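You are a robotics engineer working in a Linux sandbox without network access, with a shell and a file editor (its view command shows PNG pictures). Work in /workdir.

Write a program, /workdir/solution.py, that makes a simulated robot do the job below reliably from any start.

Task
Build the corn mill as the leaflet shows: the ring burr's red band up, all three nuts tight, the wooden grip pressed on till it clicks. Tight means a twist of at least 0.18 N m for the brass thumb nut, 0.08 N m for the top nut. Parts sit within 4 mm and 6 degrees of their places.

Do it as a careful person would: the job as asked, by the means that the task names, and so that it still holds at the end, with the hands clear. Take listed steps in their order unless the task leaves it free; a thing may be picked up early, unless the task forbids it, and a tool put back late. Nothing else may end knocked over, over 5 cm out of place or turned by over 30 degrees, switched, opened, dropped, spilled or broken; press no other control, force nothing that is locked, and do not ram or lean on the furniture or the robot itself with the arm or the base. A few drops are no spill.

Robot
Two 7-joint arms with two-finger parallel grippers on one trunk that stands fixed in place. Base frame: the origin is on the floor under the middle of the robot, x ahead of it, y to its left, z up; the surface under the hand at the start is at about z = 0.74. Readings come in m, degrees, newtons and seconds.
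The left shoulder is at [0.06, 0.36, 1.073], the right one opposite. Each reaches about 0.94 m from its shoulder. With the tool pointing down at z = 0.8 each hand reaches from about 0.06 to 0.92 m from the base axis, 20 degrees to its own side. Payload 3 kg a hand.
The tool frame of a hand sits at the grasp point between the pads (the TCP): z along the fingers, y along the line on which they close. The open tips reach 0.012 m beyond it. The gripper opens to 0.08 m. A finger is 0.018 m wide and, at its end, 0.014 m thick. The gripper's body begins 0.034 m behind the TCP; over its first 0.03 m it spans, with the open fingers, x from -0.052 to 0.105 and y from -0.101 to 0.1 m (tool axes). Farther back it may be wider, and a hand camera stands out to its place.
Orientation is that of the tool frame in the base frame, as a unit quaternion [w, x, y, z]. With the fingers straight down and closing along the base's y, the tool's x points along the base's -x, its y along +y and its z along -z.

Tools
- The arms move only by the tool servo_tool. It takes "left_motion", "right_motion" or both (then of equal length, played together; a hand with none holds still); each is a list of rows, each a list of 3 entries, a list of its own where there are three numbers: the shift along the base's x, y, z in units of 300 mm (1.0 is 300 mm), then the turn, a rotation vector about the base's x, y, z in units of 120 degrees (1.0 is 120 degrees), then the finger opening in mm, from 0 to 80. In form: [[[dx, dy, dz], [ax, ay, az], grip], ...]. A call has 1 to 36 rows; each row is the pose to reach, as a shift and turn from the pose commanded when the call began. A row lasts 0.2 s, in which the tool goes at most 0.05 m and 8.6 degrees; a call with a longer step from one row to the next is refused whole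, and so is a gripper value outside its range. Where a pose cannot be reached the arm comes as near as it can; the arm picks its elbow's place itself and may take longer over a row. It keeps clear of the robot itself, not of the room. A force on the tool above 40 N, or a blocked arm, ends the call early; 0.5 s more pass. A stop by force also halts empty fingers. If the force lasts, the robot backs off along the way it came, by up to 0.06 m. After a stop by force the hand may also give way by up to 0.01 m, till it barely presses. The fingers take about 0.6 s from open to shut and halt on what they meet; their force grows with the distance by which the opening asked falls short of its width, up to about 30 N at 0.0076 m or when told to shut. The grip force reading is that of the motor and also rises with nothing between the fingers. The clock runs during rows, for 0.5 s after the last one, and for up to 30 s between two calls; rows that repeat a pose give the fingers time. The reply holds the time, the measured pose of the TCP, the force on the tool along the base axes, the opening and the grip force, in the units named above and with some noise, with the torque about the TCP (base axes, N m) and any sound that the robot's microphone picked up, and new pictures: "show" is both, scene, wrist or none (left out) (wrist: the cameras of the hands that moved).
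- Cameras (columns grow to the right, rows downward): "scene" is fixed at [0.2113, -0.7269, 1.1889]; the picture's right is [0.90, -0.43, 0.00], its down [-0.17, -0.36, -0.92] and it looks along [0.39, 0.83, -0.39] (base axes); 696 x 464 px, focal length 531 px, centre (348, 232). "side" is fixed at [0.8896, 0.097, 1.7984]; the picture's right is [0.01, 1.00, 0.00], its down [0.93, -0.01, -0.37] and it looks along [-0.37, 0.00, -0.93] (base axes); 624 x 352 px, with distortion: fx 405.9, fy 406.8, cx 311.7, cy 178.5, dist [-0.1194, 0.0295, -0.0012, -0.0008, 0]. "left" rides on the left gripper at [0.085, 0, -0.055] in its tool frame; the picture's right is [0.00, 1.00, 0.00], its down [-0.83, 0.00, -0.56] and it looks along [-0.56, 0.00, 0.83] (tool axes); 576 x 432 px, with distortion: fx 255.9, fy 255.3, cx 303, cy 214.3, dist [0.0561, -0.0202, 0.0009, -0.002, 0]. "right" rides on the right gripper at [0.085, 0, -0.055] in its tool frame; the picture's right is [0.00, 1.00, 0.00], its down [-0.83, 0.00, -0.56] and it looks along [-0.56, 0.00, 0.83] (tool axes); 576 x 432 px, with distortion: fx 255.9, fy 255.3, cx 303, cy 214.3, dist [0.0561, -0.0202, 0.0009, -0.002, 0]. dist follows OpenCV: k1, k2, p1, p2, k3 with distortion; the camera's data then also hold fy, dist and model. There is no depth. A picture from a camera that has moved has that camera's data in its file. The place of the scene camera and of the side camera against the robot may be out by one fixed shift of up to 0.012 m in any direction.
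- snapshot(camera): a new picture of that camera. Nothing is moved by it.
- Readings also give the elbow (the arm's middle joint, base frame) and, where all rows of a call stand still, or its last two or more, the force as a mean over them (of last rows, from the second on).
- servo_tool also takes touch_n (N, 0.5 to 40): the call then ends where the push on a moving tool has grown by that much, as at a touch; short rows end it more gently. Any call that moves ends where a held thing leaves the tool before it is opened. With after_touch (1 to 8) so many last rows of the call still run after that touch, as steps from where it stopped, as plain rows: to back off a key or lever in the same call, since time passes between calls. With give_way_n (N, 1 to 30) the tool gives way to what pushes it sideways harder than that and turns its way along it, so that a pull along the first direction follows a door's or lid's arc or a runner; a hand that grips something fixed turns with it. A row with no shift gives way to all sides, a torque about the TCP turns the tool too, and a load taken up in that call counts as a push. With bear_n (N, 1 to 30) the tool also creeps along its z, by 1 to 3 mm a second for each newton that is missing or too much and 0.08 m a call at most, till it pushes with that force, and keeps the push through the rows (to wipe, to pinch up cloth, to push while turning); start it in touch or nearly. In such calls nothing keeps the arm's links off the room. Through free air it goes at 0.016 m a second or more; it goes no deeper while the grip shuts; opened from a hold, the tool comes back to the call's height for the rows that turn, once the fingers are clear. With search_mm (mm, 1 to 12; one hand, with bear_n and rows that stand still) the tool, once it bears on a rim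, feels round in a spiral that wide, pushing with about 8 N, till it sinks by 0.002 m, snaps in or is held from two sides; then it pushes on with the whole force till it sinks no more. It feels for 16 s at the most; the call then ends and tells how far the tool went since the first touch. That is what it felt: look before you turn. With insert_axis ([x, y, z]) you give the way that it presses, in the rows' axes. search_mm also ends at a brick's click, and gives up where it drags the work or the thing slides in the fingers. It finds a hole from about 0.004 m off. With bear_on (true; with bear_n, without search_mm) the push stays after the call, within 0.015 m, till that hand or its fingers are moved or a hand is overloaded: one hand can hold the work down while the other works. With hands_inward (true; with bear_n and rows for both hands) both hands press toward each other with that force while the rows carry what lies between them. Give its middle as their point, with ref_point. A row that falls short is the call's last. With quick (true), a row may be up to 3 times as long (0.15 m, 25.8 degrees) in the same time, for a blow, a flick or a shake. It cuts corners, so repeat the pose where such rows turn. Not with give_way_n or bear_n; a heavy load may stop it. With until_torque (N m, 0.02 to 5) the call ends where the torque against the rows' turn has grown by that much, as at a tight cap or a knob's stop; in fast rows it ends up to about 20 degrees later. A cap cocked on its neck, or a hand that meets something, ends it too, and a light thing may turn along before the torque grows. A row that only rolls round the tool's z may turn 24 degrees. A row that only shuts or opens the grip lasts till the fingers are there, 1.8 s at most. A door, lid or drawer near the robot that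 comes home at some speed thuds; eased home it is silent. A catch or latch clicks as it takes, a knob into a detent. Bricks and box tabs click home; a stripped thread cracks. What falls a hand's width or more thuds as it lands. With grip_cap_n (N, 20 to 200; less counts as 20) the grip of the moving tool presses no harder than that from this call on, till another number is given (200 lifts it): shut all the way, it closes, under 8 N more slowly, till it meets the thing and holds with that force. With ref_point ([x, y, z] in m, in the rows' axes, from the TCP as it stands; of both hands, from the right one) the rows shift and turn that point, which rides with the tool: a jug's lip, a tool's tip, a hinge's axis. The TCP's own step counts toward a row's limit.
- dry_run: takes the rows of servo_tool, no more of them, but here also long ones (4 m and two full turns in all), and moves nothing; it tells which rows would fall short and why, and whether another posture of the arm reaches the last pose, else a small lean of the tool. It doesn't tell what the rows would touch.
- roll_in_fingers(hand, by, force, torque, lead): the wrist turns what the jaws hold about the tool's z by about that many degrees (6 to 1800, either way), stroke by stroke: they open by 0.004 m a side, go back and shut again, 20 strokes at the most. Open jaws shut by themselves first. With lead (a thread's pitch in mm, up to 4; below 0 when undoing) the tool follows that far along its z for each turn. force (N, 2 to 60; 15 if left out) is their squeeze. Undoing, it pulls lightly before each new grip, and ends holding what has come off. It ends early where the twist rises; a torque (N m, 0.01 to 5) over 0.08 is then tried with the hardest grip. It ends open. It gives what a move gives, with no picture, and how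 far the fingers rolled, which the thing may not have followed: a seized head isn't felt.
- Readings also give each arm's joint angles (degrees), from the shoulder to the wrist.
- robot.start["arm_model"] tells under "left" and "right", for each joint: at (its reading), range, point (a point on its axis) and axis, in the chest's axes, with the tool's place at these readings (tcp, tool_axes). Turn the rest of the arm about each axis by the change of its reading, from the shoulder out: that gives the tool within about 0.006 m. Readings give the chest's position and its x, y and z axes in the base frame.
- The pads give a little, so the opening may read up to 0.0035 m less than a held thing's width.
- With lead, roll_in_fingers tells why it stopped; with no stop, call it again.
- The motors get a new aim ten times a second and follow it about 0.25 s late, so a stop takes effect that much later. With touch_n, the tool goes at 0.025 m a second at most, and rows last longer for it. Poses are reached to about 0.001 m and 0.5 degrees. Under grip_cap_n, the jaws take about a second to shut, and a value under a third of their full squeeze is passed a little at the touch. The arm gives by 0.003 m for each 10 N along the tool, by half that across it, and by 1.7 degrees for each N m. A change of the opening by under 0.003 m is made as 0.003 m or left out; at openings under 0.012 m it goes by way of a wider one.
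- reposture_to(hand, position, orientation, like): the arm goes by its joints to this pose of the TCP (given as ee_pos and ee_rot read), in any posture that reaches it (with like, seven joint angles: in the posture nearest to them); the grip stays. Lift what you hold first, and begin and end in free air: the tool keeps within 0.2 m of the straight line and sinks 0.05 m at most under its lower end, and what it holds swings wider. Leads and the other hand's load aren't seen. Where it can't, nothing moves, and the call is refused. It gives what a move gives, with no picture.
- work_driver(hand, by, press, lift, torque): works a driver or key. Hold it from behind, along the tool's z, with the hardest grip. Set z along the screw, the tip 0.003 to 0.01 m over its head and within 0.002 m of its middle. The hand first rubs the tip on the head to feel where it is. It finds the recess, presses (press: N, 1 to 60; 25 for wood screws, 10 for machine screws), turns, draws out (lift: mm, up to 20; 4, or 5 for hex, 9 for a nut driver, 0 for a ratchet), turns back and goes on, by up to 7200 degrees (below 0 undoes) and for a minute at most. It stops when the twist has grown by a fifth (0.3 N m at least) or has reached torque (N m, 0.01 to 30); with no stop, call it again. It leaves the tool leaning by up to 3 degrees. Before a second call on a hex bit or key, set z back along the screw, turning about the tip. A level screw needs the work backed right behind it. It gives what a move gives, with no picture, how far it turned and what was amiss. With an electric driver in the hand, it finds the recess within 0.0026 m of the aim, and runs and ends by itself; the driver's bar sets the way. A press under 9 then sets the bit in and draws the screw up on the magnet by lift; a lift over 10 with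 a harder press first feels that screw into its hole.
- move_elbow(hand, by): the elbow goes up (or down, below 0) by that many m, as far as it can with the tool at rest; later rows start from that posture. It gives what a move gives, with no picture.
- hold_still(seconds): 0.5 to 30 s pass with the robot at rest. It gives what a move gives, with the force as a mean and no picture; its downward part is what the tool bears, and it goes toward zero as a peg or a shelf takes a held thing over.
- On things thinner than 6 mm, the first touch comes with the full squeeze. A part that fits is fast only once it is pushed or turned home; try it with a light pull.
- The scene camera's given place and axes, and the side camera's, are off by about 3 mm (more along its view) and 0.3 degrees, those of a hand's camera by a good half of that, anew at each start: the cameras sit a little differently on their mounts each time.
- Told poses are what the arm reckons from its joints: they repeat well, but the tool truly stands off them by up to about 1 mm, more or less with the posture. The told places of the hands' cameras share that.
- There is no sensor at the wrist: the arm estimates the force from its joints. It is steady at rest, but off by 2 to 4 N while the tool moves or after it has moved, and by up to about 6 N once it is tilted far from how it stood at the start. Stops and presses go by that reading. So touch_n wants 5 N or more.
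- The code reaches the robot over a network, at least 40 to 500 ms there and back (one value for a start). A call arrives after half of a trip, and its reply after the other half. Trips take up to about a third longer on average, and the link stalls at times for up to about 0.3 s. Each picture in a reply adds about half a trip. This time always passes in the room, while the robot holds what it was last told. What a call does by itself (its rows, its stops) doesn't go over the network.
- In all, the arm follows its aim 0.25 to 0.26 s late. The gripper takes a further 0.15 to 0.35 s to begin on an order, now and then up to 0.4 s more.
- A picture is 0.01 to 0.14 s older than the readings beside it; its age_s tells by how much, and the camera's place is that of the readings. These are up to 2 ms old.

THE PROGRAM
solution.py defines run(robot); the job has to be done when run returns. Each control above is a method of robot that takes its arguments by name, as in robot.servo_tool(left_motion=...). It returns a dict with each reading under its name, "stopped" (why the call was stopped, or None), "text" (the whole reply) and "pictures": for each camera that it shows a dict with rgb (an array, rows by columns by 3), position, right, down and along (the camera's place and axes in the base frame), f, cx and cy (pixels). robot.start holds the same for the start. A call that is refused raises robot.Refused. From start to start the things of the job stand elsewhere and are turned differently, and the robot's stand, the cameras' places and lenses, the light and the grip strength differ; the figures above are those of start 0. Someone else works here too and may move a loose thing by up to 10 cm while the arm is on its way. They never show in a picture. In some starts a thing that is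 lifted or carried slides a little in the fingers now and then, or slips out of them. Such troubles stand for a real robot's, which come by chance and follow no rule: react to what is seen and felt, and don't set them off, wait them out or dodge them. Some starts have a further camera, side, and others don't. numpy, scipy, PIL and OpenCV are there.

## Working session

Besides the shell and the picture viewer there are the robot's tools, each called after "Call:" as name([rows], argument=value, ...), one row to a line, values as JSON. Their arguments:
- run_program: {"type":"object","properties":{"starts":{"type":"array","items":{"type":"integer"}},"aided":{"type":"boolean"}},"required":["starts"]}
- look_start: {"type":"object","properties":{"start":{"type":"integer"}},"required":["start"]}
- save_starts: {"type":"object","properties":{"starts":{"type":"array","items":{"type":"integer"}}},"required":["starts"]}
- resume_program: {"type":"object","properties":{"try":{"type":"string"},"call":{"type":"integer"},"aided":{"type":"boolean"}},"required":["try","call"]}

Start 0 reads:
t: 0.0
left_ee_pos: [0.576, 0.2936, 1.0409]
left_ee_rot: [0.0, 0.0, 1.0, 0.0]
left_contact_force: [0.0, 0.0, 0.0]
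left_torque: [0.0, 0.0, 0.0]
left_gripper_width: 0.0801
left_gripper_force: 0.0
left_joint angles: [4.7, -2.8, 2.7, 126.5, 0.2, 56.3, 7.2]
left_elbow: [0.126, 0.351, 1.393]
right_ee_pos: [0.5159, -0.1948, 1.1162]
right_ee_rot: [0.0, 0.0, 1.0, 0.0]
right_contact_force: [0.0, 0.0, 0.0]
right_torque: [0.0, 0.0, 0.0]
right_gripper_width: 0.0801
right_gripper_force: 0.0
right_joint angles: [12.1, -12.7, 7.3, 125.9, 1.7, 66.7, 18.5]
right_elbow: [0.0679, -0.3478, 1.3992]
chest position: [0.0, 0.0001, 1.073]
chest axes: [[1.0, 0.0, 0.0], [0.0, 1.0, 0.0], [0.0, 0.0, 1.0]]
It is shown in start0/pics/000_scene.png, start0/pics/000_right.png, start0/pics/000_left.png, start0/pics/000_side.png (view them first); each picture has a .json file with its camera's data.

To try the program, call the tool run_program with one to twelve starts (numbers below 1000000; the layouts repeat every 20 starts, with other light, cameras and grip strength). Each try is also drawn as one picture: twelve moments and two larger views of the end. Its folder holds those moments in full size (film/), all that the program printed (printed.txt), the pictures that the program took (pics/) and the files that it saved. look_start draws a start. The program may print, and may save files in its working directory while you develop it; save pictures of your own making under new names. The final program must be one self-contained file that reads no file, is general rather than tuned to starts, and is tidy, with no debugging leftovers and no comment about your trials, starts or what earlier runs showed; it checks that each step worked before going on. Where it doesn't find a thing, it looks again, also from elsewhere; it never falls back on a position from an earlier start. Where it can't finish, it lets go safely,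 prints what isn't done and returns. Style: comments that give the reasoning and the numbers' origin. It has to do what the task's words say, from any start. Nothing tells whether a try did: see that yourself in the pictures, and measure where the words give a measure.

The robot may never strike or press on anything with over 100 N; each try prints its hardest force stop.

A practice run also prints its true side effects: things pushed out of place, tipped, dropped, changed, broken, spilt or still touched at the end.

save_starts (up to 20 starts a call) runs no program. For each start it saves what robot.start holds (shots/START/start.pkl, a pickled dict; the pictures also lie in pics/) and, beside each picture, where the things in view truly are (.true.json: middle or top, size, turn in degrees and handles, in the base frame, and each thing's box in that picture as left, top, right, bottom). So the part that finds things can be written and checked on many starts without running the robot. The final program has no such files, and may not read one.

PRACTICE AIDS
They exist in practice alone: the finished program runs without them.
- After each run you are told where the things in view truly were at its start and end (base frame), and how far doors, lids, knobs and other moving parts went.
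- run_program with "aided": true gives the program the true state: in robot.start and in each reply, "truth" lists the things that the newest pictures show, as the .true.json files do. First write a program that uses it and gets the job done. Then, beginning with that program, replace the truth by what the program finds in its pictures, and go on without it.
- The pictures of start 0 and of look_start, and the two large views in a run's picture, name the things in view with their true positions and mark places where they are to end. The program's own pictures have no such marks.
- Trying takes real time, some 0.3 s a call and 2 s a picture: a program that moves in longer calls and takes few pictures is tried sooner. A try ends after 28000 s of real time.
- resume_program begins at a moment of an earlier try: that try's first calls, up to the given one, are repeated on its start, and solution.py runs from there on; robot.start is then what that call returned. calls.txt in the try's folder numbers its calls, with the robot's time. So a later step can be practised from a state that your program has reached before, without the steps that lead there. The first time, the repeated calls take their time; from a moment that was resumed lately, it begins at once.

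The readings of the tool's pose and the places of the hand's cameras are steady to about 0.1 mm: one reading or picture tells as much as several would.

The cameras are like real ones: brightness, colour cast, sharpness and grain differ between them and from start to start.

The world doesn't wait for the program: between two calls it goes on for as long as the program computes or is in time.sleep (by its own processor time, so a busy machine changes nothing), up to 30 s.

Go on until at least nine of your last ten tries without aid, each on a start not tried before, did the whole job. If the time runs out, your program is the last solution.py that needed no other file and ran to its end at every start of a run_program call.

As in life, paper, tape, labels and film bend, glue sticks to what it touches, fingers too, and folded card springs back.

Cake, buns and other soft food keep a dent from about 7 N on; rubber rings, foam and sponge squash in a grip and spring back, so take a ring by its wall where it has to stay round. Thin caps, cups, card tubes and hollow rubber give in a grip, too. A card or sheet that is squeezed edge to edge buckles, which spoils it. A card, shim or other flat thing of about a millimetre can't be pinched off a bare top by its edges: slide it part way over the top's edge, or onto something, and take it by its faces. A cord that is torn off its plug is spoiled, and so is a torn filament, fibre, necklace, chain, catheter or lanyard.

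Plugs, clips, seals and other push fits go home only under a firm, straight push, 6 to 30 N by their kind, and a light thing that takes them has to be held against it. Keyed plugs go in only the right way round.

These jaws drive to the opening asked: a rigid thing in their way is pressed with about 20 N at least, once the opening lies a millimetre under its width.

```bash
cd /workdir; ls -laR . | head -50; cat start0/pics/*.json; nproc; free -g
```

```text
.:
total 16
drwxr-xr-x  4 agent agent 4096 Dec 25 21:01 .
drwxr-xr-x 22 root  root  4096 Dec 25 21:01 ..
drwxr-xr-x  2 agent agent 4096 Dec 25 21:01 pics
drwxr-xr-x  3 agent agent 4096 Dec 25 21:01 start0

./pics:
total 8
drwxr-xr-x 2 agent agent 4096 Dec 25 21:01 .
drwxr-xr-x 4 agent agent 4096 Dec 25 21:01 ..

./start0:
total 12
drwxr-xr-x 3 agent agent 4096 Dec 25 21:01 .
drwxr-xr-x 4 agent agent 4096 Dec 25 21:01 ..
drwxr-xr-x 2 agent agent 4096 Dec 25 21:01 pics

./start0/pics:
total 1492
drwxr-xr-x 2 agent agent   4096 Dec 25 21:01 .
drwxr-xr-x 3 agent agent   4096 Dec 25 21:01 ..
-rw-r--r-- 1 agent agent    272 Jan  1  1970 000_left.json
-rw-r--r-- 1 agent agent 373084 Jan  1  1970 000_left.png
-rw-r--r-- 1 agent agent    273 Jan  1  1970 000_right.json
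-rw-r--r-- 1 agent agent 331189 Jan  1  1970 000_right.png
-rw-r--r-- 1 agent agent    196 Jan  1  1970 000_scene.json
-rw-r--r-- 1 agent agent 467417 Jan  1  1970 000_scene.png
-rw-r--r-- 1 agent agent    273 Jan  1  1970 000_side.json
-rw-r--r-- 1 agent agent 321891 Jan  1  1970 000_side.png
{"position": [0.4899, 0.2924, 1.0952], "right": [-0.002, 1.0, -0.0008], "down": [0.8273, 0.002, 0.5617], "along": [0.5617, 0.0004, -0.8273], "f": 255.9, "cx": 303.0, "cy": 214.3, "fy": 255.3, "dist": [0.0561, -0.0202, 0.0009, -0.002, 0], "model": "radial", "age_s": 0.032}{"position": [0.4307, -0.1948, 1.1711], "right": [-0.0017, 1.0, -0.0006], "down": [0.8272, 0.0018, 0.562], "along": [0.562, 0.0005, -0.8272], "f": 255.9, "cx": 303.0, "cy": 214.3, "fy": 255.3, "dist": [0.0561, -0.0202, 0.0009, -0.002, 0], "model": "radial", "age_s": 0.028}{"position": [0.2113, -0.7269, 1.1889], "right": [0.903, -0.4296, 0.0], "down": [-0.1692, -0.3556, -0.9192], "along": [0.3949, 0.83, -0.3938], "f": 530.6, "cx": 348.0, "cy": 232.0, "age_s": 0.102}{"position": [0.8896, 0.097, 1.7984], "right": [0.0057, 1.0, 0.0], "down": [0.9292, -0.0053, -0.3695], "along": [-0.3695, 0.0021, -0.9292], "f": 405.9, "cx": 311.7, "cy": 178.5, "fy": 406.8, "dist": [-0.1194, 0.0295, -0.0012, -0.0008, 0], "model": "radial", "age_s": 0.105}2
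               total        used        free      shared  buff/cache   available
Mem:               3           0           3           0           0           3
Swap:              0           0           0
```

View /workdir/start0/pics/000_scene.png

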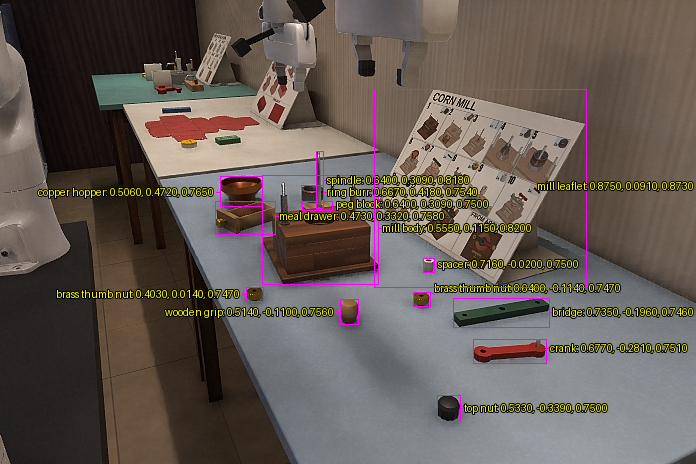

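View /workdir/start0/pics/000_right.png

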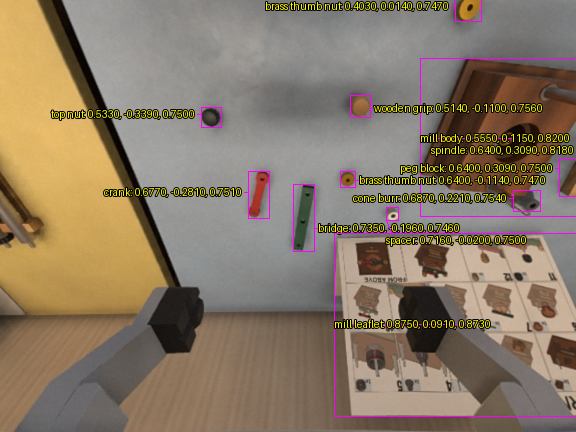

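View /workdir/start0/pics/000_left.png

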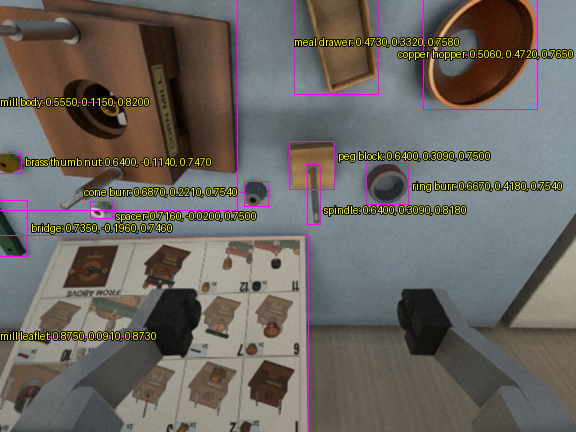

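View /workdir/start0/pics/000_side.png

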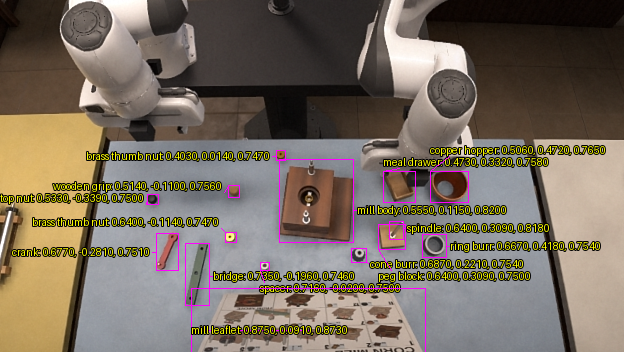

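Call:
save_starts(starts=[0,1,2,3,4,5,6,7,8,9,10,11,12,13,14,15,16,17,18,19])

```text
shots/0: start.pkl, pics/000_scene.true.json, pics/000_right.true.json, pics/000_left.true.json, pics/000_side.true.json
shots/1: start.pkl, pics/000_scene.true.json, pics/000_right.true.json, pics/000_left.true.json, pics/000_side.true.json
shots/2: start.pkl, pics/000_scene.true.json, pics/000_right.true.json, pics/000_left.true.json, pics/000_side.true.json
shots/3: start.pkl, pics/000_scene.true.json, pics/000_right.true.json, pics/000_left.true.json, pics/000_side.true.json
shots/4: start.pkl, pics/000_scene.true.json, pics/000_right.true.json, pics/000_left.true.json, pics/000_side.true.json
shots/5: start.pkl, pics/000_scene.true.json, pics/000_right.true.json, pics/000_left.true.json, pics/000_side.true.json
shots/6: start.pkl, pics/000_scene.true.json, pics/000_right.true.json, pics/000_left.true.json, pics/000_side.true.json
shots/7: start.pkl, pics/000_scene.true.json, pics/000_right.true.json, pics/000_left.true.json, pics/000_side.true.json
shots/8: start.pkl, pics/000_scene.true.json, pics/000_right.true.json, pics/000_left.true.json, pics/000_side.true.json
shots/9: start.pkl, pics/000_scene.true.json, pics/000_right.true.json, pics/000_left.true.json, pics/000_side.true.json
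shots/10: start.pkl, pics/000_scene.true.json, pics/000_right.true.json, pics/000_left.true.json, pics/000_side.true.json
shots/11: start.pkl, pics/000_scene.true.json, pics/000_right.true.json, pics/000_left.true.json, pics/000_side.true.json
shots/12: start.pkl, pics/000_scene.true.json, pics/000_right.true.json, pics/000_left.true.json, pics/000_side.true.json
shots/13: start.pkl, pics/000_scene.true.json, pics/000_right.true.json, pics/000_left.true.json, pics/000_side.true.json
shots/14: start.pkl, pics/000_scene.true.json, pics/000_right.true.json, pics/000_left.true.json, pics/000_side.true.json
shots/15: start.pkl, pics/000_scene.true.json, pics/000_right.true.json, pics/000_left.true.json, pics/000_side.true.json
shots/16: start.pkl, pics/000_scene.true.json, pics/000_right.true.json, pics/000_left.true.json, pics/000_side.true.json
shots/17: start.pkl, pics/000_scene.true.json, pics/000_right.true.json, pics/000_left.true.json, pics/000_side.true.json
shots/18: start.pkl, pics/000_scene.true.json, pics/000_right.true.json, pics/000_left.true.json, pics/000_side.true.json
shots/19: start.pkl, pics/000_scene.true.json, pics/000_right.true.json, pics/000_left.true.json, pics/000_side.true.json
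```

```bash
cd /workdir; ls shots/0 shots/0/pics; python3 -c "
import json
for c in ['side','scene']:
    d=json.load(open('shots/0/pics/000_%s.true.json'%c))
    print(type(d))
    for x in (d if isinstance(d,list) else d.items()): print(x)
"; python3 -c "
import pickle
d=pickle.load(open('shots/0/start.pkl','rb'))
for k,v in d.items():
    if k=='pictures':
        for c,p in v.items(): print(c,{a:(b if a!='rgb' else b.shape) for a,b in p.items()})
    else: print(k,v)
"; python3 --version; pip list 2>/dev/null
```

```text
shots/0:
pics
start.pkl

shots/0/pics:
000_left.json
000_left.png
000_left.true.json
000_right.json
000_right.png
000_right.true.json
000_scene.json
000_scene.png
000_scene.true.json
000_side.json
000_side.png
000_side.true.json
<class 'dict'>
('time_s', 0.0)
('things', [{'name': 'mill body', 'centre': [0.555, 0.115, 0.82], 'size': [0.176, 0.185, 0.161], 'yaw': 174.0, 'tilt': 0, 'foot_top_z': [0.74, 0.901], 'box': [279, 159, 353, 242]}, {'name': 'meal drawer', 'centre': [0.473, 0.332, 0.758], 'size': [0.072, 0.13, 0.036], 'yaw': -72.0, 'tilt': 0, 'foot_top_z': [0.74, 0.776], 'box': [383, 171, 415, 202]}, {'name': 'spindle', 'centre': [0.64, 0.309, 0.818], 'size': [0.016, 0.016, 0.143], 'yaw': -86.0, 'tilt': 0, 'foot_top_z': [0.746, 0.889], 'box': [389, 221, 403, 239]}, {'name': 'cone burr', 'centre': [0.687, 0.221, 0.754], 'size': [0.037, 0.037, 0.029], 'yaw': -90.0, 'tilt': 0, 'foot_top_z': [0.74, 0.769], 'box': [351, 248, 366, 262]}, {'name': 'ring burr', 'centre': [0.667, 0.418, 0.754], 'size': [0.054, 0.054, 0.028], 'yaw': -93.0, 'tilt': 0, 'foot_top_z': [0.74, 0.768], 'box': [422, 234, 446, 257]}, {'name': 'copper hopper', 'centre': [0.506, 0.472, 0.765], 'size': [0.098, 0.098, 0.051], 'yaw': 157.0, 'tilt': 0, 'foot_top_z': [0.74, 0.791], 'box':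 [430, 171, 468, 202]}, {'name': 'bridge', 'centre': [0.735, -0.196, 0.746], 'size': [0.156, 0.022, 0.012], 'yaw': 172.0, 'tilt': 0, 'foot_top_z': [0.74, 0.752], 'box': [185, 243, 209, 305]}, {'name': 'spacer', 'centre': [0.716, -0.02, 0.75], 'size': [0.019, 0.019, 0.02], 'yaw': 178.0, 'tilt': 0, 'foot_top_z': [0.74, 0.76], 'box': [260, 262, 269, 270]}, {'name': 'crank', 'centre': [0.677, -0.281, 0.751], 'size': [0.1, 0.024, 0.022], 'yaw': -18.0, 'tilt': 0, 'foot_top_z': [0.74, 0.762], 'box': [156, 233, 178, 270]}, {'name': 'brass thumb nut', 'centre': [0.64, -0.114, 0.747], 'size': [0.026, 0.026, 0.015], 'yaw': -38.0, 'tilt': 0, 'foot_top_z': [0.74, 0.755], 'box': [225, 232, 236, 242]}, {'name': 'brass thumb nut', 'centre': [0.403, 0.014, 0.747], 'size': [0.026, 0.026, 0.015], 'yaw': -115.0, 'tilt': 0, 'foot_top_z': [0.74, 0.755], 'box': [276, 150, 285, 160]}, {'name': 'top nut', 'centre': [0.533, -0.339, 0.75], 'size': [0.026, 0.026, 0.02], 'yaw': 128.0, 'tilt': 0, 'foot_top_z': [0.74, 0.76], 'box': [147, 194, 158, 204]}, {'name': 'wooden grip', 'centre': [0.514, -0.11, 0.756], 'size': [0.028, 0.028, 0.033], 'yaw': -75.0, 'tilt': 0, 'foot_top_z': [0.74, 0.773], 'box': [228, 185, 239, 197]}, {'name': 'peg block', 'centre': [0.64, 0.309, 0.75], 'size': [0.06, 0.06, 0.021], 'yaw': -86.0, 'tilt': 0, 'foot_top_z': [0.74, 0.761], 'box': [378, 224, 405, 249]}, {'name': 'mill leaflet', 'centre': [0.875, 0.091, 0.873], 'size': [0.42, 0.193, 0.265], 'yaw': -89.0, 'tilt': 0, 'foot_top_z': [0.74, 1.005], 'box': [191, 288, 425, 367]}])
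<class 'dict'>
('time_s', 0.0)
('things', [{'name': 'mill body', 'centre': [0.555, 0.115, 0.82], 'size': [0.176, 0.185, 0.161], 'yaw': 174.0, 'tilt': 0, 'foot_top_z': [0.74, 0.901], 'box': [262, 175, 378, 284]}, {'name': 'meal drawer', 'centre': [0.473, 0.332, 0.758], 'size': [0.072, 0.13, 0.036], 'yaw': -72.0, 'tilt': 0, 'foot_top_z': [0.74, 0.776], 'box': [215, 201, 275, 234]}, {'name': 'spindle', 'centre': [0.64, 0.309, 0.818], 'size': [0.016, 0.016, 0.143], 'yaw': -86.0, 'tilt': 0, 'foot_top_z': [0.746, 0.889], 'box': [316, 151, 323, 208]}, {'name': 'cone burr', 'centre': [0.687, 0.221, 0.754], 'size': [0.037, 0.037, 0.029], 'yaw': -90.0, 'tilt': 0, 'foot_top_z': [0.74, 0.769]}, {'name': 'ring burr', 'centre': [0.667, 0.418, 0.754], 'size': [0.054, 0.054, 0.028], 'yaw': -93.0, 'tilt': 0, 'foot_top_z': [0.74, 0.768], 'box': [301, 185, 323, 203]}, {'name': 'copper hopper', 'centre': [0.506, 0.472, 0.765], 'size': [0.098, 0.098, 0.051], 'yaw': 157.0, 'tilt': 0, 'foot_top_z': [0.74, 0.791], 'box': [220, 176, 262, 206]}, {'name': 'bridge', 'centre': [0.735, -0.196, 0.746], 'size': [0.156, 0.022, 0.012], 'yaw': 172.0, 'tilt': 0, 'foot_top_z': [0.74, 0.752], 'box': [453, 298, 549, 327]}, {'name': 'spacer', 'centre': [0.716, -0.02, 0.75], 'size': [0.019, 0.019, 0.02], 'yaw': 178.0, 'tilt': 0, 'foot_top_z': [0.74, 0.76], 'box': [423, 258, 434, 272]}, {'name': 'crank', 'centre': [0.677, -0.281, 0.751], 'size': [0.1, 0.024, 0.022], 'yaw': -18.0, 'tilt': 0, 'foot_top_z': [0.74, 0.762], 'box': [473, 339, 546, 363]}, {'name': 'brass thumb nut', 'centre': [0.64, -0.114, 0.747], 'size': [0.026, 0.026, 0.015], 'yaw': -38.0, 'tilt': 0, 'foot_top_z': [0.74, 0.755], 'box': [413, 292, 430, 306]}, {'name': 'brass thumb nut', 'centre': [0.403, 0.014, 0.747], 'size': [0.026, 0.026, 0.015],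 'yaw': -115.0, 'tilt': 0, 'foot_top_z': [0.74, 0.755], 'box': [246, 287, 263, 301]}, {'name': 'top nut', 'centre': [0.533, -0.339, 0.75], 'size': [0.026, 0.026, 0.02], 'yaw': 128.0, 'tilt': 0, 'foot_top_z': [0.74, 0.76], 'box': [437, 395, 460, 421]}, {'name': 'wooden grip', 'centre': [0.514, -0.11, 0.756], 'size': [0.028, 0.028, 0.033], 'yaw': -75.0, 'tilt': 0, 'foot_top_z': [0.74, 0.773], 'box': [340, 299, 358, 324]}, {'name': 'peg block', 'centre': [0.64, 0.309, 0.75], 'size': [0.06, 0.06, 0.021], 'yaw': -86.0, 'tilt': 0, 'foot_top_z': [0.74, 0.761], 'box': [302, 201, 332, 210]}, {'name': 'mill leaflet', 'centre': [0.875, 0.091, 0.873], 'size': [0.42, 0.193, 0.265], 'yaw': -89.0, 'tilt': 0, 'foot_top_z': [0.74, 1.005], 'box': [374, 89, 586, 287]}])
stopped None
text t: 0.0
left_ee_pos: [0.576, 0.2936, 1.0409]
left_ee_rot: [0.0, 0.0, 1.0, 0.0]
left_contact_force: [0.0, 0.0, 0.0]
left_torque: [0.0, 0.0, 0.0]
left_gripper_width: 0.0801
left_gripper_force: 0.0
left_joint angles: [4.7, -2.8, 2.7, 126.5, 0.2, 56.3, 7.2]
left_elbow: [0.126, 0.351, 1.393]
right_ee_pos: [0.5159, -0.1948, 1.1162]
right_ee_rot: [0.0, 0.0, 1.0, 0.0]
right_contact_force: [0.0, 0.0, 0.0]
right_torque: [0.0, 0.0, 0.0]
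right_gripper_width: 0.0801
right_gripper_force: 0.0
right_joint angles: [12.1, -12.7, 7.3, 125.9, 1.7, 66.7, 18.5]
right_elbow: [0.0679, -0.3478, 1.3992]
chest position: [0.0, 0.0001, 1.073]
chest axes: [[1.0, 0.0, 0.0], [0.0, 1.0, 0.0], [0.0, 0.0, 1.0]]
t 0.0
left_ee_pos [0.576, 0.2936, 1.0409]
left_ee_rot [0.0, 0.0, 1.0, 0.0]
left_contact_force [0.0, 0.0, 0.0]
left_torque [0.0, 0.0, 0.0]
left_gripper_width 0.0801
left_gripper_force 0.0
left_joint angles [4.7, -2.8, 2.7, 126.5, 0.2, 56.3, 7.2]
left_elbow [0.126, 0.351, 1.393]
right_ee_pos [0.5159, -0.1948, 1.1162]
right_ee_rot [0.0, 0.0, 1.0, 0.0]
right_contact_force [0.0, 0.0, 0.0]
right_torque [0.0, 0.0, 0.0]
right_gripper_width 0.0801
right_gripper_force 0.0
right_joint angles [12.1, -12.7, 7.3, 125.9, 1.7, 66.7, 18.5]
right_elbow [0.0679, -0.3478, 1.3992]
chest position [0.0, 0.0001, 1.073]
chest axes [[1.0, 0.0, 0.0], [0.0, 1.0, 0.0], [0.0, 0.0, 1.0]]
scene {'position': array([ 0.2113, -0.7269,  1.1889]), 'right': array([ 0.903 , -0.4296,  0.    ]), 'down': array([-0.1692, -0.3556, -0.9192]), 'along': array([ 0.3949,  0.83  , -0.3938]), 'f': 530.6, 'cx': 348.0, 'cy': 232.0, 'age_s': 0.102, 'rgb': (464, 696, 3)}
right {'position': array([ 0.4307, -0.1948,  1.1711]), 'right': array([-1.7e-03,  1.0e+00, -6.0e-04]), 'down': array([0.8272, 0.0018, 0.562 ]), 'along': array([ 5.620e-01,  5.000e-04, -8.272e-01]), 'f': 255.9, 'cx': 303.0, 'cy': 214.3, 'fy': 255.3, 'dist': array([ 0.0561, -0.0202,  0.0009, -0.002 ,  0.    ]), 'model': 'radial', 'age_s': 0.028, 'rgb': (432, 576, 3)}
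left {'position': array([0.4899, 0.2924, 1.0952]), 'right': array([-2.e-03,  1.e+00, -8.e-04]), 'down': array([0.8273, 0.002 , 0.5617]), 'along': array([ 5.617e-01,  4.000e-04, -8.273e-01]), 'f': 255.9, 'cx': 303.0, 'cy': 214.3, 'fy': 255.3, 'dist': array([ 0.0561, -0.0202,  0.0009, -0.002 ,  0.    ]), 'model': 'radial', 'age_s': 0.032, 'rgb': (432, 576, 3)}
side {'position': array([0.8896, 0.097 , 1.7984]), 'right': array([0.0057, 1.    , 0.    ]), 'down': array([ 0.9292, -0.0053, -0.3695]), 'along': array([-0.3695,  0.0021, -0.9292]), 'f': 405.9, 'cx': 311.7, 'cy': 178.5, 'fy': 406.8, 'dist': array([-0.1194,  0.0295, -0.0012, -0.0008,  0.    ]), 'model': 'radial', 'age_s': 0.105, 'rgb': (352, 624, 3)}
arm_model {'left': {'at': [4.65, -2.78, 2.67, 126.54, 0.16, 56.26, 7.24], 'range': [[-164.0, 164.0], [-99.0, 99.0], [-164.0, 164.0], [6.0, 174.0], [-164.0, 164.0], [-33.0, 179.0], [-209.0, 119.0]], 'point': [[0.06, 0.36, 0.0], [0.06, 0.36, 0.0], [0.0447, 0.3612, 0.3156], [0.1265, 0.3507, 0.3196], [0.4886, 0.3045, 0.1748], [0.4886, 0.3045, 0.1748], [0.5759, 0.2934, 0.0678]], 'axis': [[0.0, 0.0, -1.0], [0.0811, 0.9967, 0.0], [0.0483, -0.0039, -0.9988], [0.1274, 0.9918, 0.0023], [-0.8247, 0.1047, 0.5557], [0.1259, 0.992, -0.0001], [0.0003, 0.0001, 1.0]], 'slides': [False, False, False, False, False, False, False], 'tcp': [0.5759, 0.2934, -0.0322], 'tool_axes': [[-1.0, -0.0002, 0.0003], [-0.0002, 1.0, -0.0001], [-0.0003, -0.0001, -1.0]]}, 'right': {'at': [12.11, -12.73, 7.29, 125.93, 1.75, 66.69, 18.53], 'range': [[-164.0, 164.0], [-99.0, 99.0], [-164.0, 164.0], [6.0, 174.0], [-164.0, 164.0], [-33.0, 179.0], [-209.0, 119.0]], 'point': [[0.06, -0.36, 0.0], [0.06, -0.36, 0.0], [-0.0081, -0.3746, 0.3082], [0.0678, -0.3476, 0.3263], [0.4323, -0.2228, 0.2502], [0.4323, -0.2228, 0.2502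], [0.5158, -0.1948, 0.1432]], 'axis': [[0.0, 0.0, 1.0], [-0.2097, 0.9778, 0.0], [-0.2155, -0.0462, 0.9754], [-0.329, 0.9439, -0.028], [0.8709, 0.2919, -0.3954], [-0.3177, 0.9482, 0.0001], [0.0003, 0.0002, -1.0]], 'slides': [False, False, False, False, False, False, False], 'tcp': [0.5158, -0.1948, 0.0432], 'tool_axes': [[-1.0, 0.0001, -0.0003], [0.0001, 1.0, 0.0002], [0.0003, 0.0002, -1.0]]}}
Python 3.13.15
```

```bash
cd /workdir; python3 -c "
import json,glob
for s in range(20):
    th={}
    import os
    fs=glob.glob('shots/%d/pics/*.true.json'%s)
    al=[]
    for f in fs:
        for t in json.load(open(f))['things']:
            k=(t['name'],tuple(t['centre']))
            th[k]=t
    print('---',s,len(fs))
    for k,t in sorted(th.items()):
        print('  ',t['name'],t['centre'],t['size'],t['yaw'],t['tilt'],t['foot_top_z'],{a:b for a,b in t.items() if a not in ('name','centre','size','yaw','tilt','foot_top_z','box')} or '')
" > all_true.txt; head -110 all_true.txt; python3 -c "import numpy,scipy,cv2,PIL;print(numpy.__version__,scipy.__version__,cv2.__version__,PIL.__version__)"; python3 -c "import matplotlib" ; python3 -c "import sklearn"; python3 -c "import torch"; which gcc g++ cc
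```

```text
--- 0 4
   brass thumb nut [0.403, 0.014, 0.747] [0.026, 0.026, 0.015] -115.0 0 [0.74, 0.755] 
   brass thumb nut [0.64, -0.114, 0.747] [0.026, 0.026, 0.015] -38.0 0 [0.74, 0.755] 
   bridge [0.735, -0.196, 0.746] [0.156, 0.022, 0.012] 172.0 0 [0.74, 0.752] 
   cone burr [0.687, 0.221, 0.754] [0.037, 0.037, 0.029] -90.0 0 [0.74, 0.769] 
   copper hopper [0.506, 0.472, 0.765] [0.098, 0.098, 0.051] 157.0 0 [0.74, 0.791] 
   crank [0.677, -0.281, 0.751] [0.1, 0.024, 0.022] -18.0 0 [0.74, 0.762] 
   meal drawer [0.473, 0.332, 0.758] [0.072, 0.13, 0.036] -72.0 0 [0.74, 0.776] 
   mill body [0.555, 0.115, 0.82] [0.176, 0.185, 0.161] 174.0 0 [0.74, 0.901] 
   mill leaflet [0.875, 0.091, 0.873] [0.42, 0.193, 0.265] -89.0 0 [0.74, 1.005] 
   peg block [0.64, 0.309, 0.75] [0.06, 0.06, 0.021] -86.0 0 [0.74, 0.761] 
   ring burr [0.667, 0.418, 0.754] [0.054, 0.054, 0.028] -93.0 0 [0.74, 0.768] 
   spacer [0.716, -0.02, 0.75] [0.019, 0.019, 0.02] 178.0 0 [0.74, 0.76] 
   spindle [0.64, 0.309, 0.818] [0.016, 0.016, 0.143] -86.0 0 [0.746, 0.889] 
   top nut [0.533, -0.339, 0.75] [0.026, 0.026, 0.02] 128.0 0 [0.74, 0.76] 
   wooden grip [0.514, -0.11, 0.756] [0.028, 0.028, 0.033] -75.0 0 [0.74, 0.773] 
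--- 1 4
   brass thumb nut [0.309, 0.127, 0.747] [0.026, 0.026, 0.015] 132.0 0 [0.74, 0.755] 
   brass thumb nut [0.315, -0.11, 0.747] [0.026, 0.026, 0.015] -178.0 0 [0.74, 0.755] 
   bridge [0.529, -0.229, 0.746] [0.156, 0.022, 0.012] 9.0 0 [0.74, 0.752] 
   cone burr [0.424, 0.468, 0.754] [0.037, 0.037, 0.029] 38.0 0 [0.74, 0.769] 
   copper hopper [0.293, 0.437, 0.765] [0.098, 0.098, 0.051] 152.0 0 [0.74, 0.791] 
   crank [0.296, 0.033, 0.751] [0.1, 0.024, 0.022] 138.0 0 [0.74, 0.762] 
   meal drawer [0.293, 0.251, 0.758] [0.072, 0.13, 0.036] 83.0 0 [0.74, 0.776] 
   mill body [0.458, 0.007, 0.82] [0.176, 0.185, 0.161] -91.0 0 [0.74, 0.901] 
   mill leaflet [0.764, 0.002, 0.873] [0.42, 0.193, 0.265] -85.0 0 [0.74, 1.005] 
   peg block [0.486, 0.219, 0.75] [0.06, 0.06, 0.021] -90.0 0 [0.74, 0.761] 
   ring burr [0.581, 0.278, 0.754] [0.054, 0.054, 0.028] 139.0 0 [0.74, 0.768] 
   spacer [0.53, 0.142, 0.75] [0.019, 0.019, 0.02] -107.0 0 [0.74, 0.76] 
   spindle [0.486, 0.219, 0.818] [0.016, 0.016, 0.143] -90.0 0 [0.746, 0.889] 
   top nut [0.609, -0.16, 0.75] [0.026, 0.026, 0.02] 163.0 0 [0.74, 0.76] 
   wooden grip [0.404, -0.208, 0.756] [0.028, 0.028, 0.033] -22.0 0 [0.74, 0.773] 
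--- 2 4
   brass thumb nut [0.242, -0.05, 0.747] [0.026, 0.026, 0.015] -37.0 0 [0.74, 0.755] 
   brass thumb nut [0.454, -0.264, 0.747] [0.026, 0.026, 0.015] 28.0 0 [0.74, 0.755] 
   bridge [0.57, -0.27, 0.746] [0.156, 0.022, 0.012] -148.0 0 [0.74, 0.752] 
   cone burr [0.504, 0.263, 0.754] [0.037, 0.037, 0.029] 67.0 0 [0.74, 0.769] 
   copper hopper [0.379, 0.322, 0.765] [0.098, 0.098, 0.051] 179.0 0 [0.74, 0.791] 
   crank [0.392, -0.173, 0.751] [0.1, 0.024, 0.022] -179.0 0 [0.74, 0.762] 
   meal drawer [0.339, 0.179, 0.758] [0.072, 0.13, 0.036] -71.0 0 [0.74, 0.776] 
   mill body [0.406, -0.009, 0.82] [0.176, 0.185, 0.161] -91.0 0 [0.74, 0.901] 
   mill leaflet [0.715, 0.036, 0.873] [0.42, 0.193, 0.265] -108.0 0 [0.74, 1.005] 
   peg block [0.496, 0.136, 0.75] [0.06, 0.06, 0.021] -97.0 0 [0.74, 0.761] 
   ring burr [0.56, 0.339, 0.754] [0.054, 0.054, 0.028] -98.0 0 [0.74, 0.768] 
   spacer [0.231, -0.155, 0.75] [0.019, 0.019, 0.02] -178.0 0 [0.74, 0.76] 
   spindle [0.496, 0.136, 0.818] [0.016, 0.016, 0.143] -97.0 0 [0.746, 0.889] 
   top nut [0.283, -0.285, 0.75] [0.026, 0.026, 0.02] 64.0 0 [0.74, 0.76] 
   wooden grip [0.385, -0.237, 0.756] [0.028, 0.028, 0.033] 137.0 0 [0.74, 0.773] 
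--- 3 4
   brass thumb nut [0.377, -0.086, 0.747] [0.026, 0.026, 0.015] 60.0 0 [0.74, 0.755] 
   brass thumb nut [0.407, -0.256, 0.747] [0.026, 0.026, 0.015] -71.0 0 [0.74, 0.755] 
   bridge [0.783, -0.329, 0.746] [0.156, 0.022, 0.012] -168.0 0 [0.74, 0.752] 
   cone burr [0.708, 0.009, 0.754] [0.037, 0.037, 0.029] -158.0 0 [0.74, 0.769] 
   copper hopper [0.483, 0.283, 0.765] [0.098, 0.098, 0.051] 157.0 0 [0.74, 0.791] 
   crank [0.63, -0.458, 0.751] [0.1, 0.024, 0.022] 119.0 0 [0.74, 0.762] 
   meal drawer [0.448, 0.108, 0.758] [0.072, 0.13, 0.036] -67.0 0 [0.74, 0.776] 
   mill body [0.552, -0.12, 0.82] [0.176, 0.185, 0.161] 84.0 0 [0.74, 0.901] 
   peg block [0.667, 0.102, 0.75] [0.06, 0.06, 0.021] -72.0 0 [0.74, 0.761] 
   ring burr [0.655, 0.249, 0.754] [0.054, 0.054, 0.028] 133.0 0 [0.74, 0.768] 
   spacer [0.684, -0.087, 0.75] [0.019, 0.019, 0.02] -171.0 0 [0.74, 0.76] 
   spindle [0.667, 0.102, 0.818] [0.016, 0.016, 0.143] -72.0 0 [0.746, 0.889] 
   top nut [0.325, -0.025, 0.75] [0.026, 0.026, 0.02] 67.0 0 [0.74, 0.76] 
   wooden grip [0.394, -0.404, 0.756] [0.028, 0.028, 0.033] 1.0 0 [0.74, 0.773] 
--- 4 4
   brass thumb nut [0.275, 0.114, 0.747] [0.026, 0.026, 0.015] -51.0 0 [0.74, 0.755] 
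   brass thumb nut [0.278, 0.017, 0.747] [0.026, 0.026, 0.015] -8.0 0 [0.74, 0.755] 
   bridge [0.677, -0.204, 0.746] [0.156, 0.022, 0.012] -71.0 0 [0.74, 0.752] 
   cone burr [0.454, 0.342, 0.754] [0.037, 0.037, 0.029] 160.0 0 [0.74, 0.769] 
   copper hopper [0.376, 0.498, 0.765] [0.098, 0.098, 0.051] 122.0 0 [0.74, 0.791] 
   crank [0.449, -0.181, 0.751] [0.1, 0.024, 0.022] 88.0 0 [0.74, 0.762] 
   meal drawer [0.343, 0.338, 0.758] [0.072, 0.13, 0.036] 85.0 0 [0.74, 0.776] 
   mill body [0.458, 0.06, 0.82] [0.176, 0.185, 0.161] -95.0 0 [0.74, 0.901] 
   mill leaflet [0.745, 0.149, 0.873] [0.42, 0.193, 0.265] -84.0 0 [0.74, 1.005] 
   peg block [0.539, 0.212, 0.75] [0.06, 0.06, 0.021] -85.0 0 [0.74, 0.761] 
   ring burr [0.591, 0.431, 0.754] [0.054, 0.054, 0.028] -126.0 0 [0.74, 0.768] 
   spacer [0.567, -0.157, 0.75] [0.019, 0.019, 0.02] -114.0 0 [0.74, 0.76] 
   spindle [0.539, 0.212, 0.818] [0.016, 0.016, 0.143] -85.0 0 [0.746, 0.889] 
   top nut [0.293, -0.182, 0.75] [0.026, 0.026, 0.02] -19.0 0 [0.74, 0.76] 
   wooden grip [0.575, -0.096, 0.756] [0.028, 0.028, 0.033] -176.0 0 [0.74, 0.773] 
--- 5 4
   brass thumb nut [0.238, -0.083, 0.747] [0.026, 0.026, 0.015] 141.0 0 [0.74, 0.755] 
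   brass thumb nut [0.264, 0.008, 0.747] [0.026, 0.026, 0.015] -56.0 0 [0.74, 0.755] 
   bridge [0.568, 0.035, 0.746] [0.156, 0.022, 0.012] -111.0 0 [0.74, 0.752] 
   cone burr [0.56, 0.242, 0.754] [0.037, 0.037, 0.029] -155.0 0 [0.74, 0.769] 
   copper hopper [0.29, 0.432, 0.765] [0.098, 0.098, 0.051] 96.0 0 [0.74, 0.791] 
   crank [0.464, -0.076, 0.751] [0.1, 0.024, 0.022] 97.0 0 [0.74, 0.762] 
   meal drawer [0.299, 0.245, 0.758] [0.072, 0.13, 0.036] -92.0 0 [0.74, 0.776] 
   mill body [0.412, 0.09, 0.82] [0.176, 0.185, 0.161] -84.0 0 [0.74, 0.901] 
   mill leaflet [0.736, 0.063, 0.873] [0.42, 0.193, 0.265] -89.0 0 [0.74, 1.005] 
   peg block [0.472, 0.273, 0.75] [0.06, 0.06, 0.021] -56.0 0 [0.74, 0.761] 
   ring burr [0.418, 0.446, 0.754] [0.054, 0.054, 0.028] -138.0 0 [0.74, 0.768] 
   spacer [0.593, 0.177, 0.75] [0.019, 0.019, 0.02] 83.0 0 [0.74, 0.76] 
   spindle [0.472, 0.273, 0.818] [0.016, 0.016, 0.143] -56.0 0 [0.746, 0.889] 
   top nut [0.365, -0.283, 0.75] [0.026, 0.026, 0.02] -53.0 0 [0.74, 0.76] 
   wooden grip [0.402, -0.193, 0.756] [0.028, 0.028, 0.033] -77.0 0 [0.74, 0.773] 
--- 6 4
   brass thumb nut [0.28, -0.13, 0.747] [0.026, 0.026, 0.015] 107.0 0 [0.74, 0.755] 
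   brass thumb nut [0.462, -0.413, 0.747] [0.026, 0.026, 0.015] -109.0 0 [0.74, 0.755] 
   bridge [0.493, -0.219, 0.746] [0.156, 0.022, 0.012] 8.0 0 [0.74, 0.752] 
   cone burr [0.564, 0.021, 0.754] [0.037, 0.037, 0.029] -174.0 0 [0.74, 0.769] 
   copper hopper [0.328, 0.324, 0.765] [0.098, 0.098, 0.051] -146.0 0 [0.74, 0.791] 
   crank [0.538, -0.362, 0.751] [0.1, 0.024, 0.022] 54.0 0 [0.74, 0.762] 
   meal drawer [0.302, 0.105, 0.758] [0.072, 0.13, 0.036] -73.0 0 [0.74, 0.776] 
   mill body [0.414, -0.063, 0.82] [0.176, 0.185, 0.161] -88.0 0 [0.74, 0.901] 
   mill leaflet [0.766, -0.117, 0.873] [0.42, 0.193, 0.265] -85.0 0 [0.74, 1.005] 
   peg block [0.48, 0.124, 0.75] [0.06, 0.06, 0.021] -79.0 0 [0.74, 0.761] 
   ring burr [0.456, 0.213, 0.754] [0.054, 0.054, 0.028] -105.0 0 [0.74, 0.768] 
   spacer [0.236, -0.03, 0.75] [0.019, 0.019, 0.02] -76.0 0 [0.74, 0.76] 
   spindle [0.48, 0.124, 0.818] [0.016, 0.016, 0.143] -79.0 0 [0.746, 0.889] 
   top nut [0.303, -0.322, 0.75] [0.026, 0.026, 0.02] 100.0 0 [0.74, 0.76] 
2.3.5 1.16.1 4.12.0 12.3.0Traceback (most recent call last):
  File "<string>", line 1, in <module>
    import matplotlib
ModuleNotFoundError: No module named 'matplotlib'
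Traceback (most recent call last):
  File "<string>", line 1, in <module>
    import sklearn
ModuleNotFoundError: No module named 'sklearn'
Traceback (most recent call last):
  File "<string>", line 1, in <module>
    import torch
ModuleNotFoundError: No module named 'torch'
which: no gcc in (/usr/local/sbin:/usr/local/bin:/usr/sbin:/usr/bin:/sbin:/bin)
which: no g++ in (/usr/local/sbin:/usr/local/bin:/usr/sbin:/usr/bin:/sbin:/bin)
which: no cc in (/usr/local/sbin:/usr/local/bin:/usr/sbin:/usr/bin:/sbin:/bin)
```

```bash
cd /workdir; mkdir -p v; python3 -c "
import cv2,numpy as np
for g in range(0,20,6):
    ims=[cv2.imread('shots/%d/pics/000_scene.png'%s) for s in range(g,min(20,g+6))]
    print([i.shape for i in ims])
    ims=[cv2.resize(i,(696,464)) for i in ims]
    while len(ims)<6: ims.append(ims[0]*0)
    cv2.imwrite('v/sc%d.jpg'%g,np.vstack([np.hstack(ims[i:i+2]) for i in (0,2,4)]))
"
```

```text
[(464, 696, 3), (464, 696, 3), (464, 696, 3), (464, 696, 3), (464, 696, 3), (464, 696, 3)]
[(464, 696, 3), (464, 696, 3), (464, 696, 3), (464, 696, 3), (464, 696, 3), (464, 696, 3)]
[(464, 696, 3), (464, 696, 3), (464, 696, 3), (464, 696, 3), (464, 696, 3), (464, 696, 3)]
[(464, 696, 3), (464, 696, 3)]
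```

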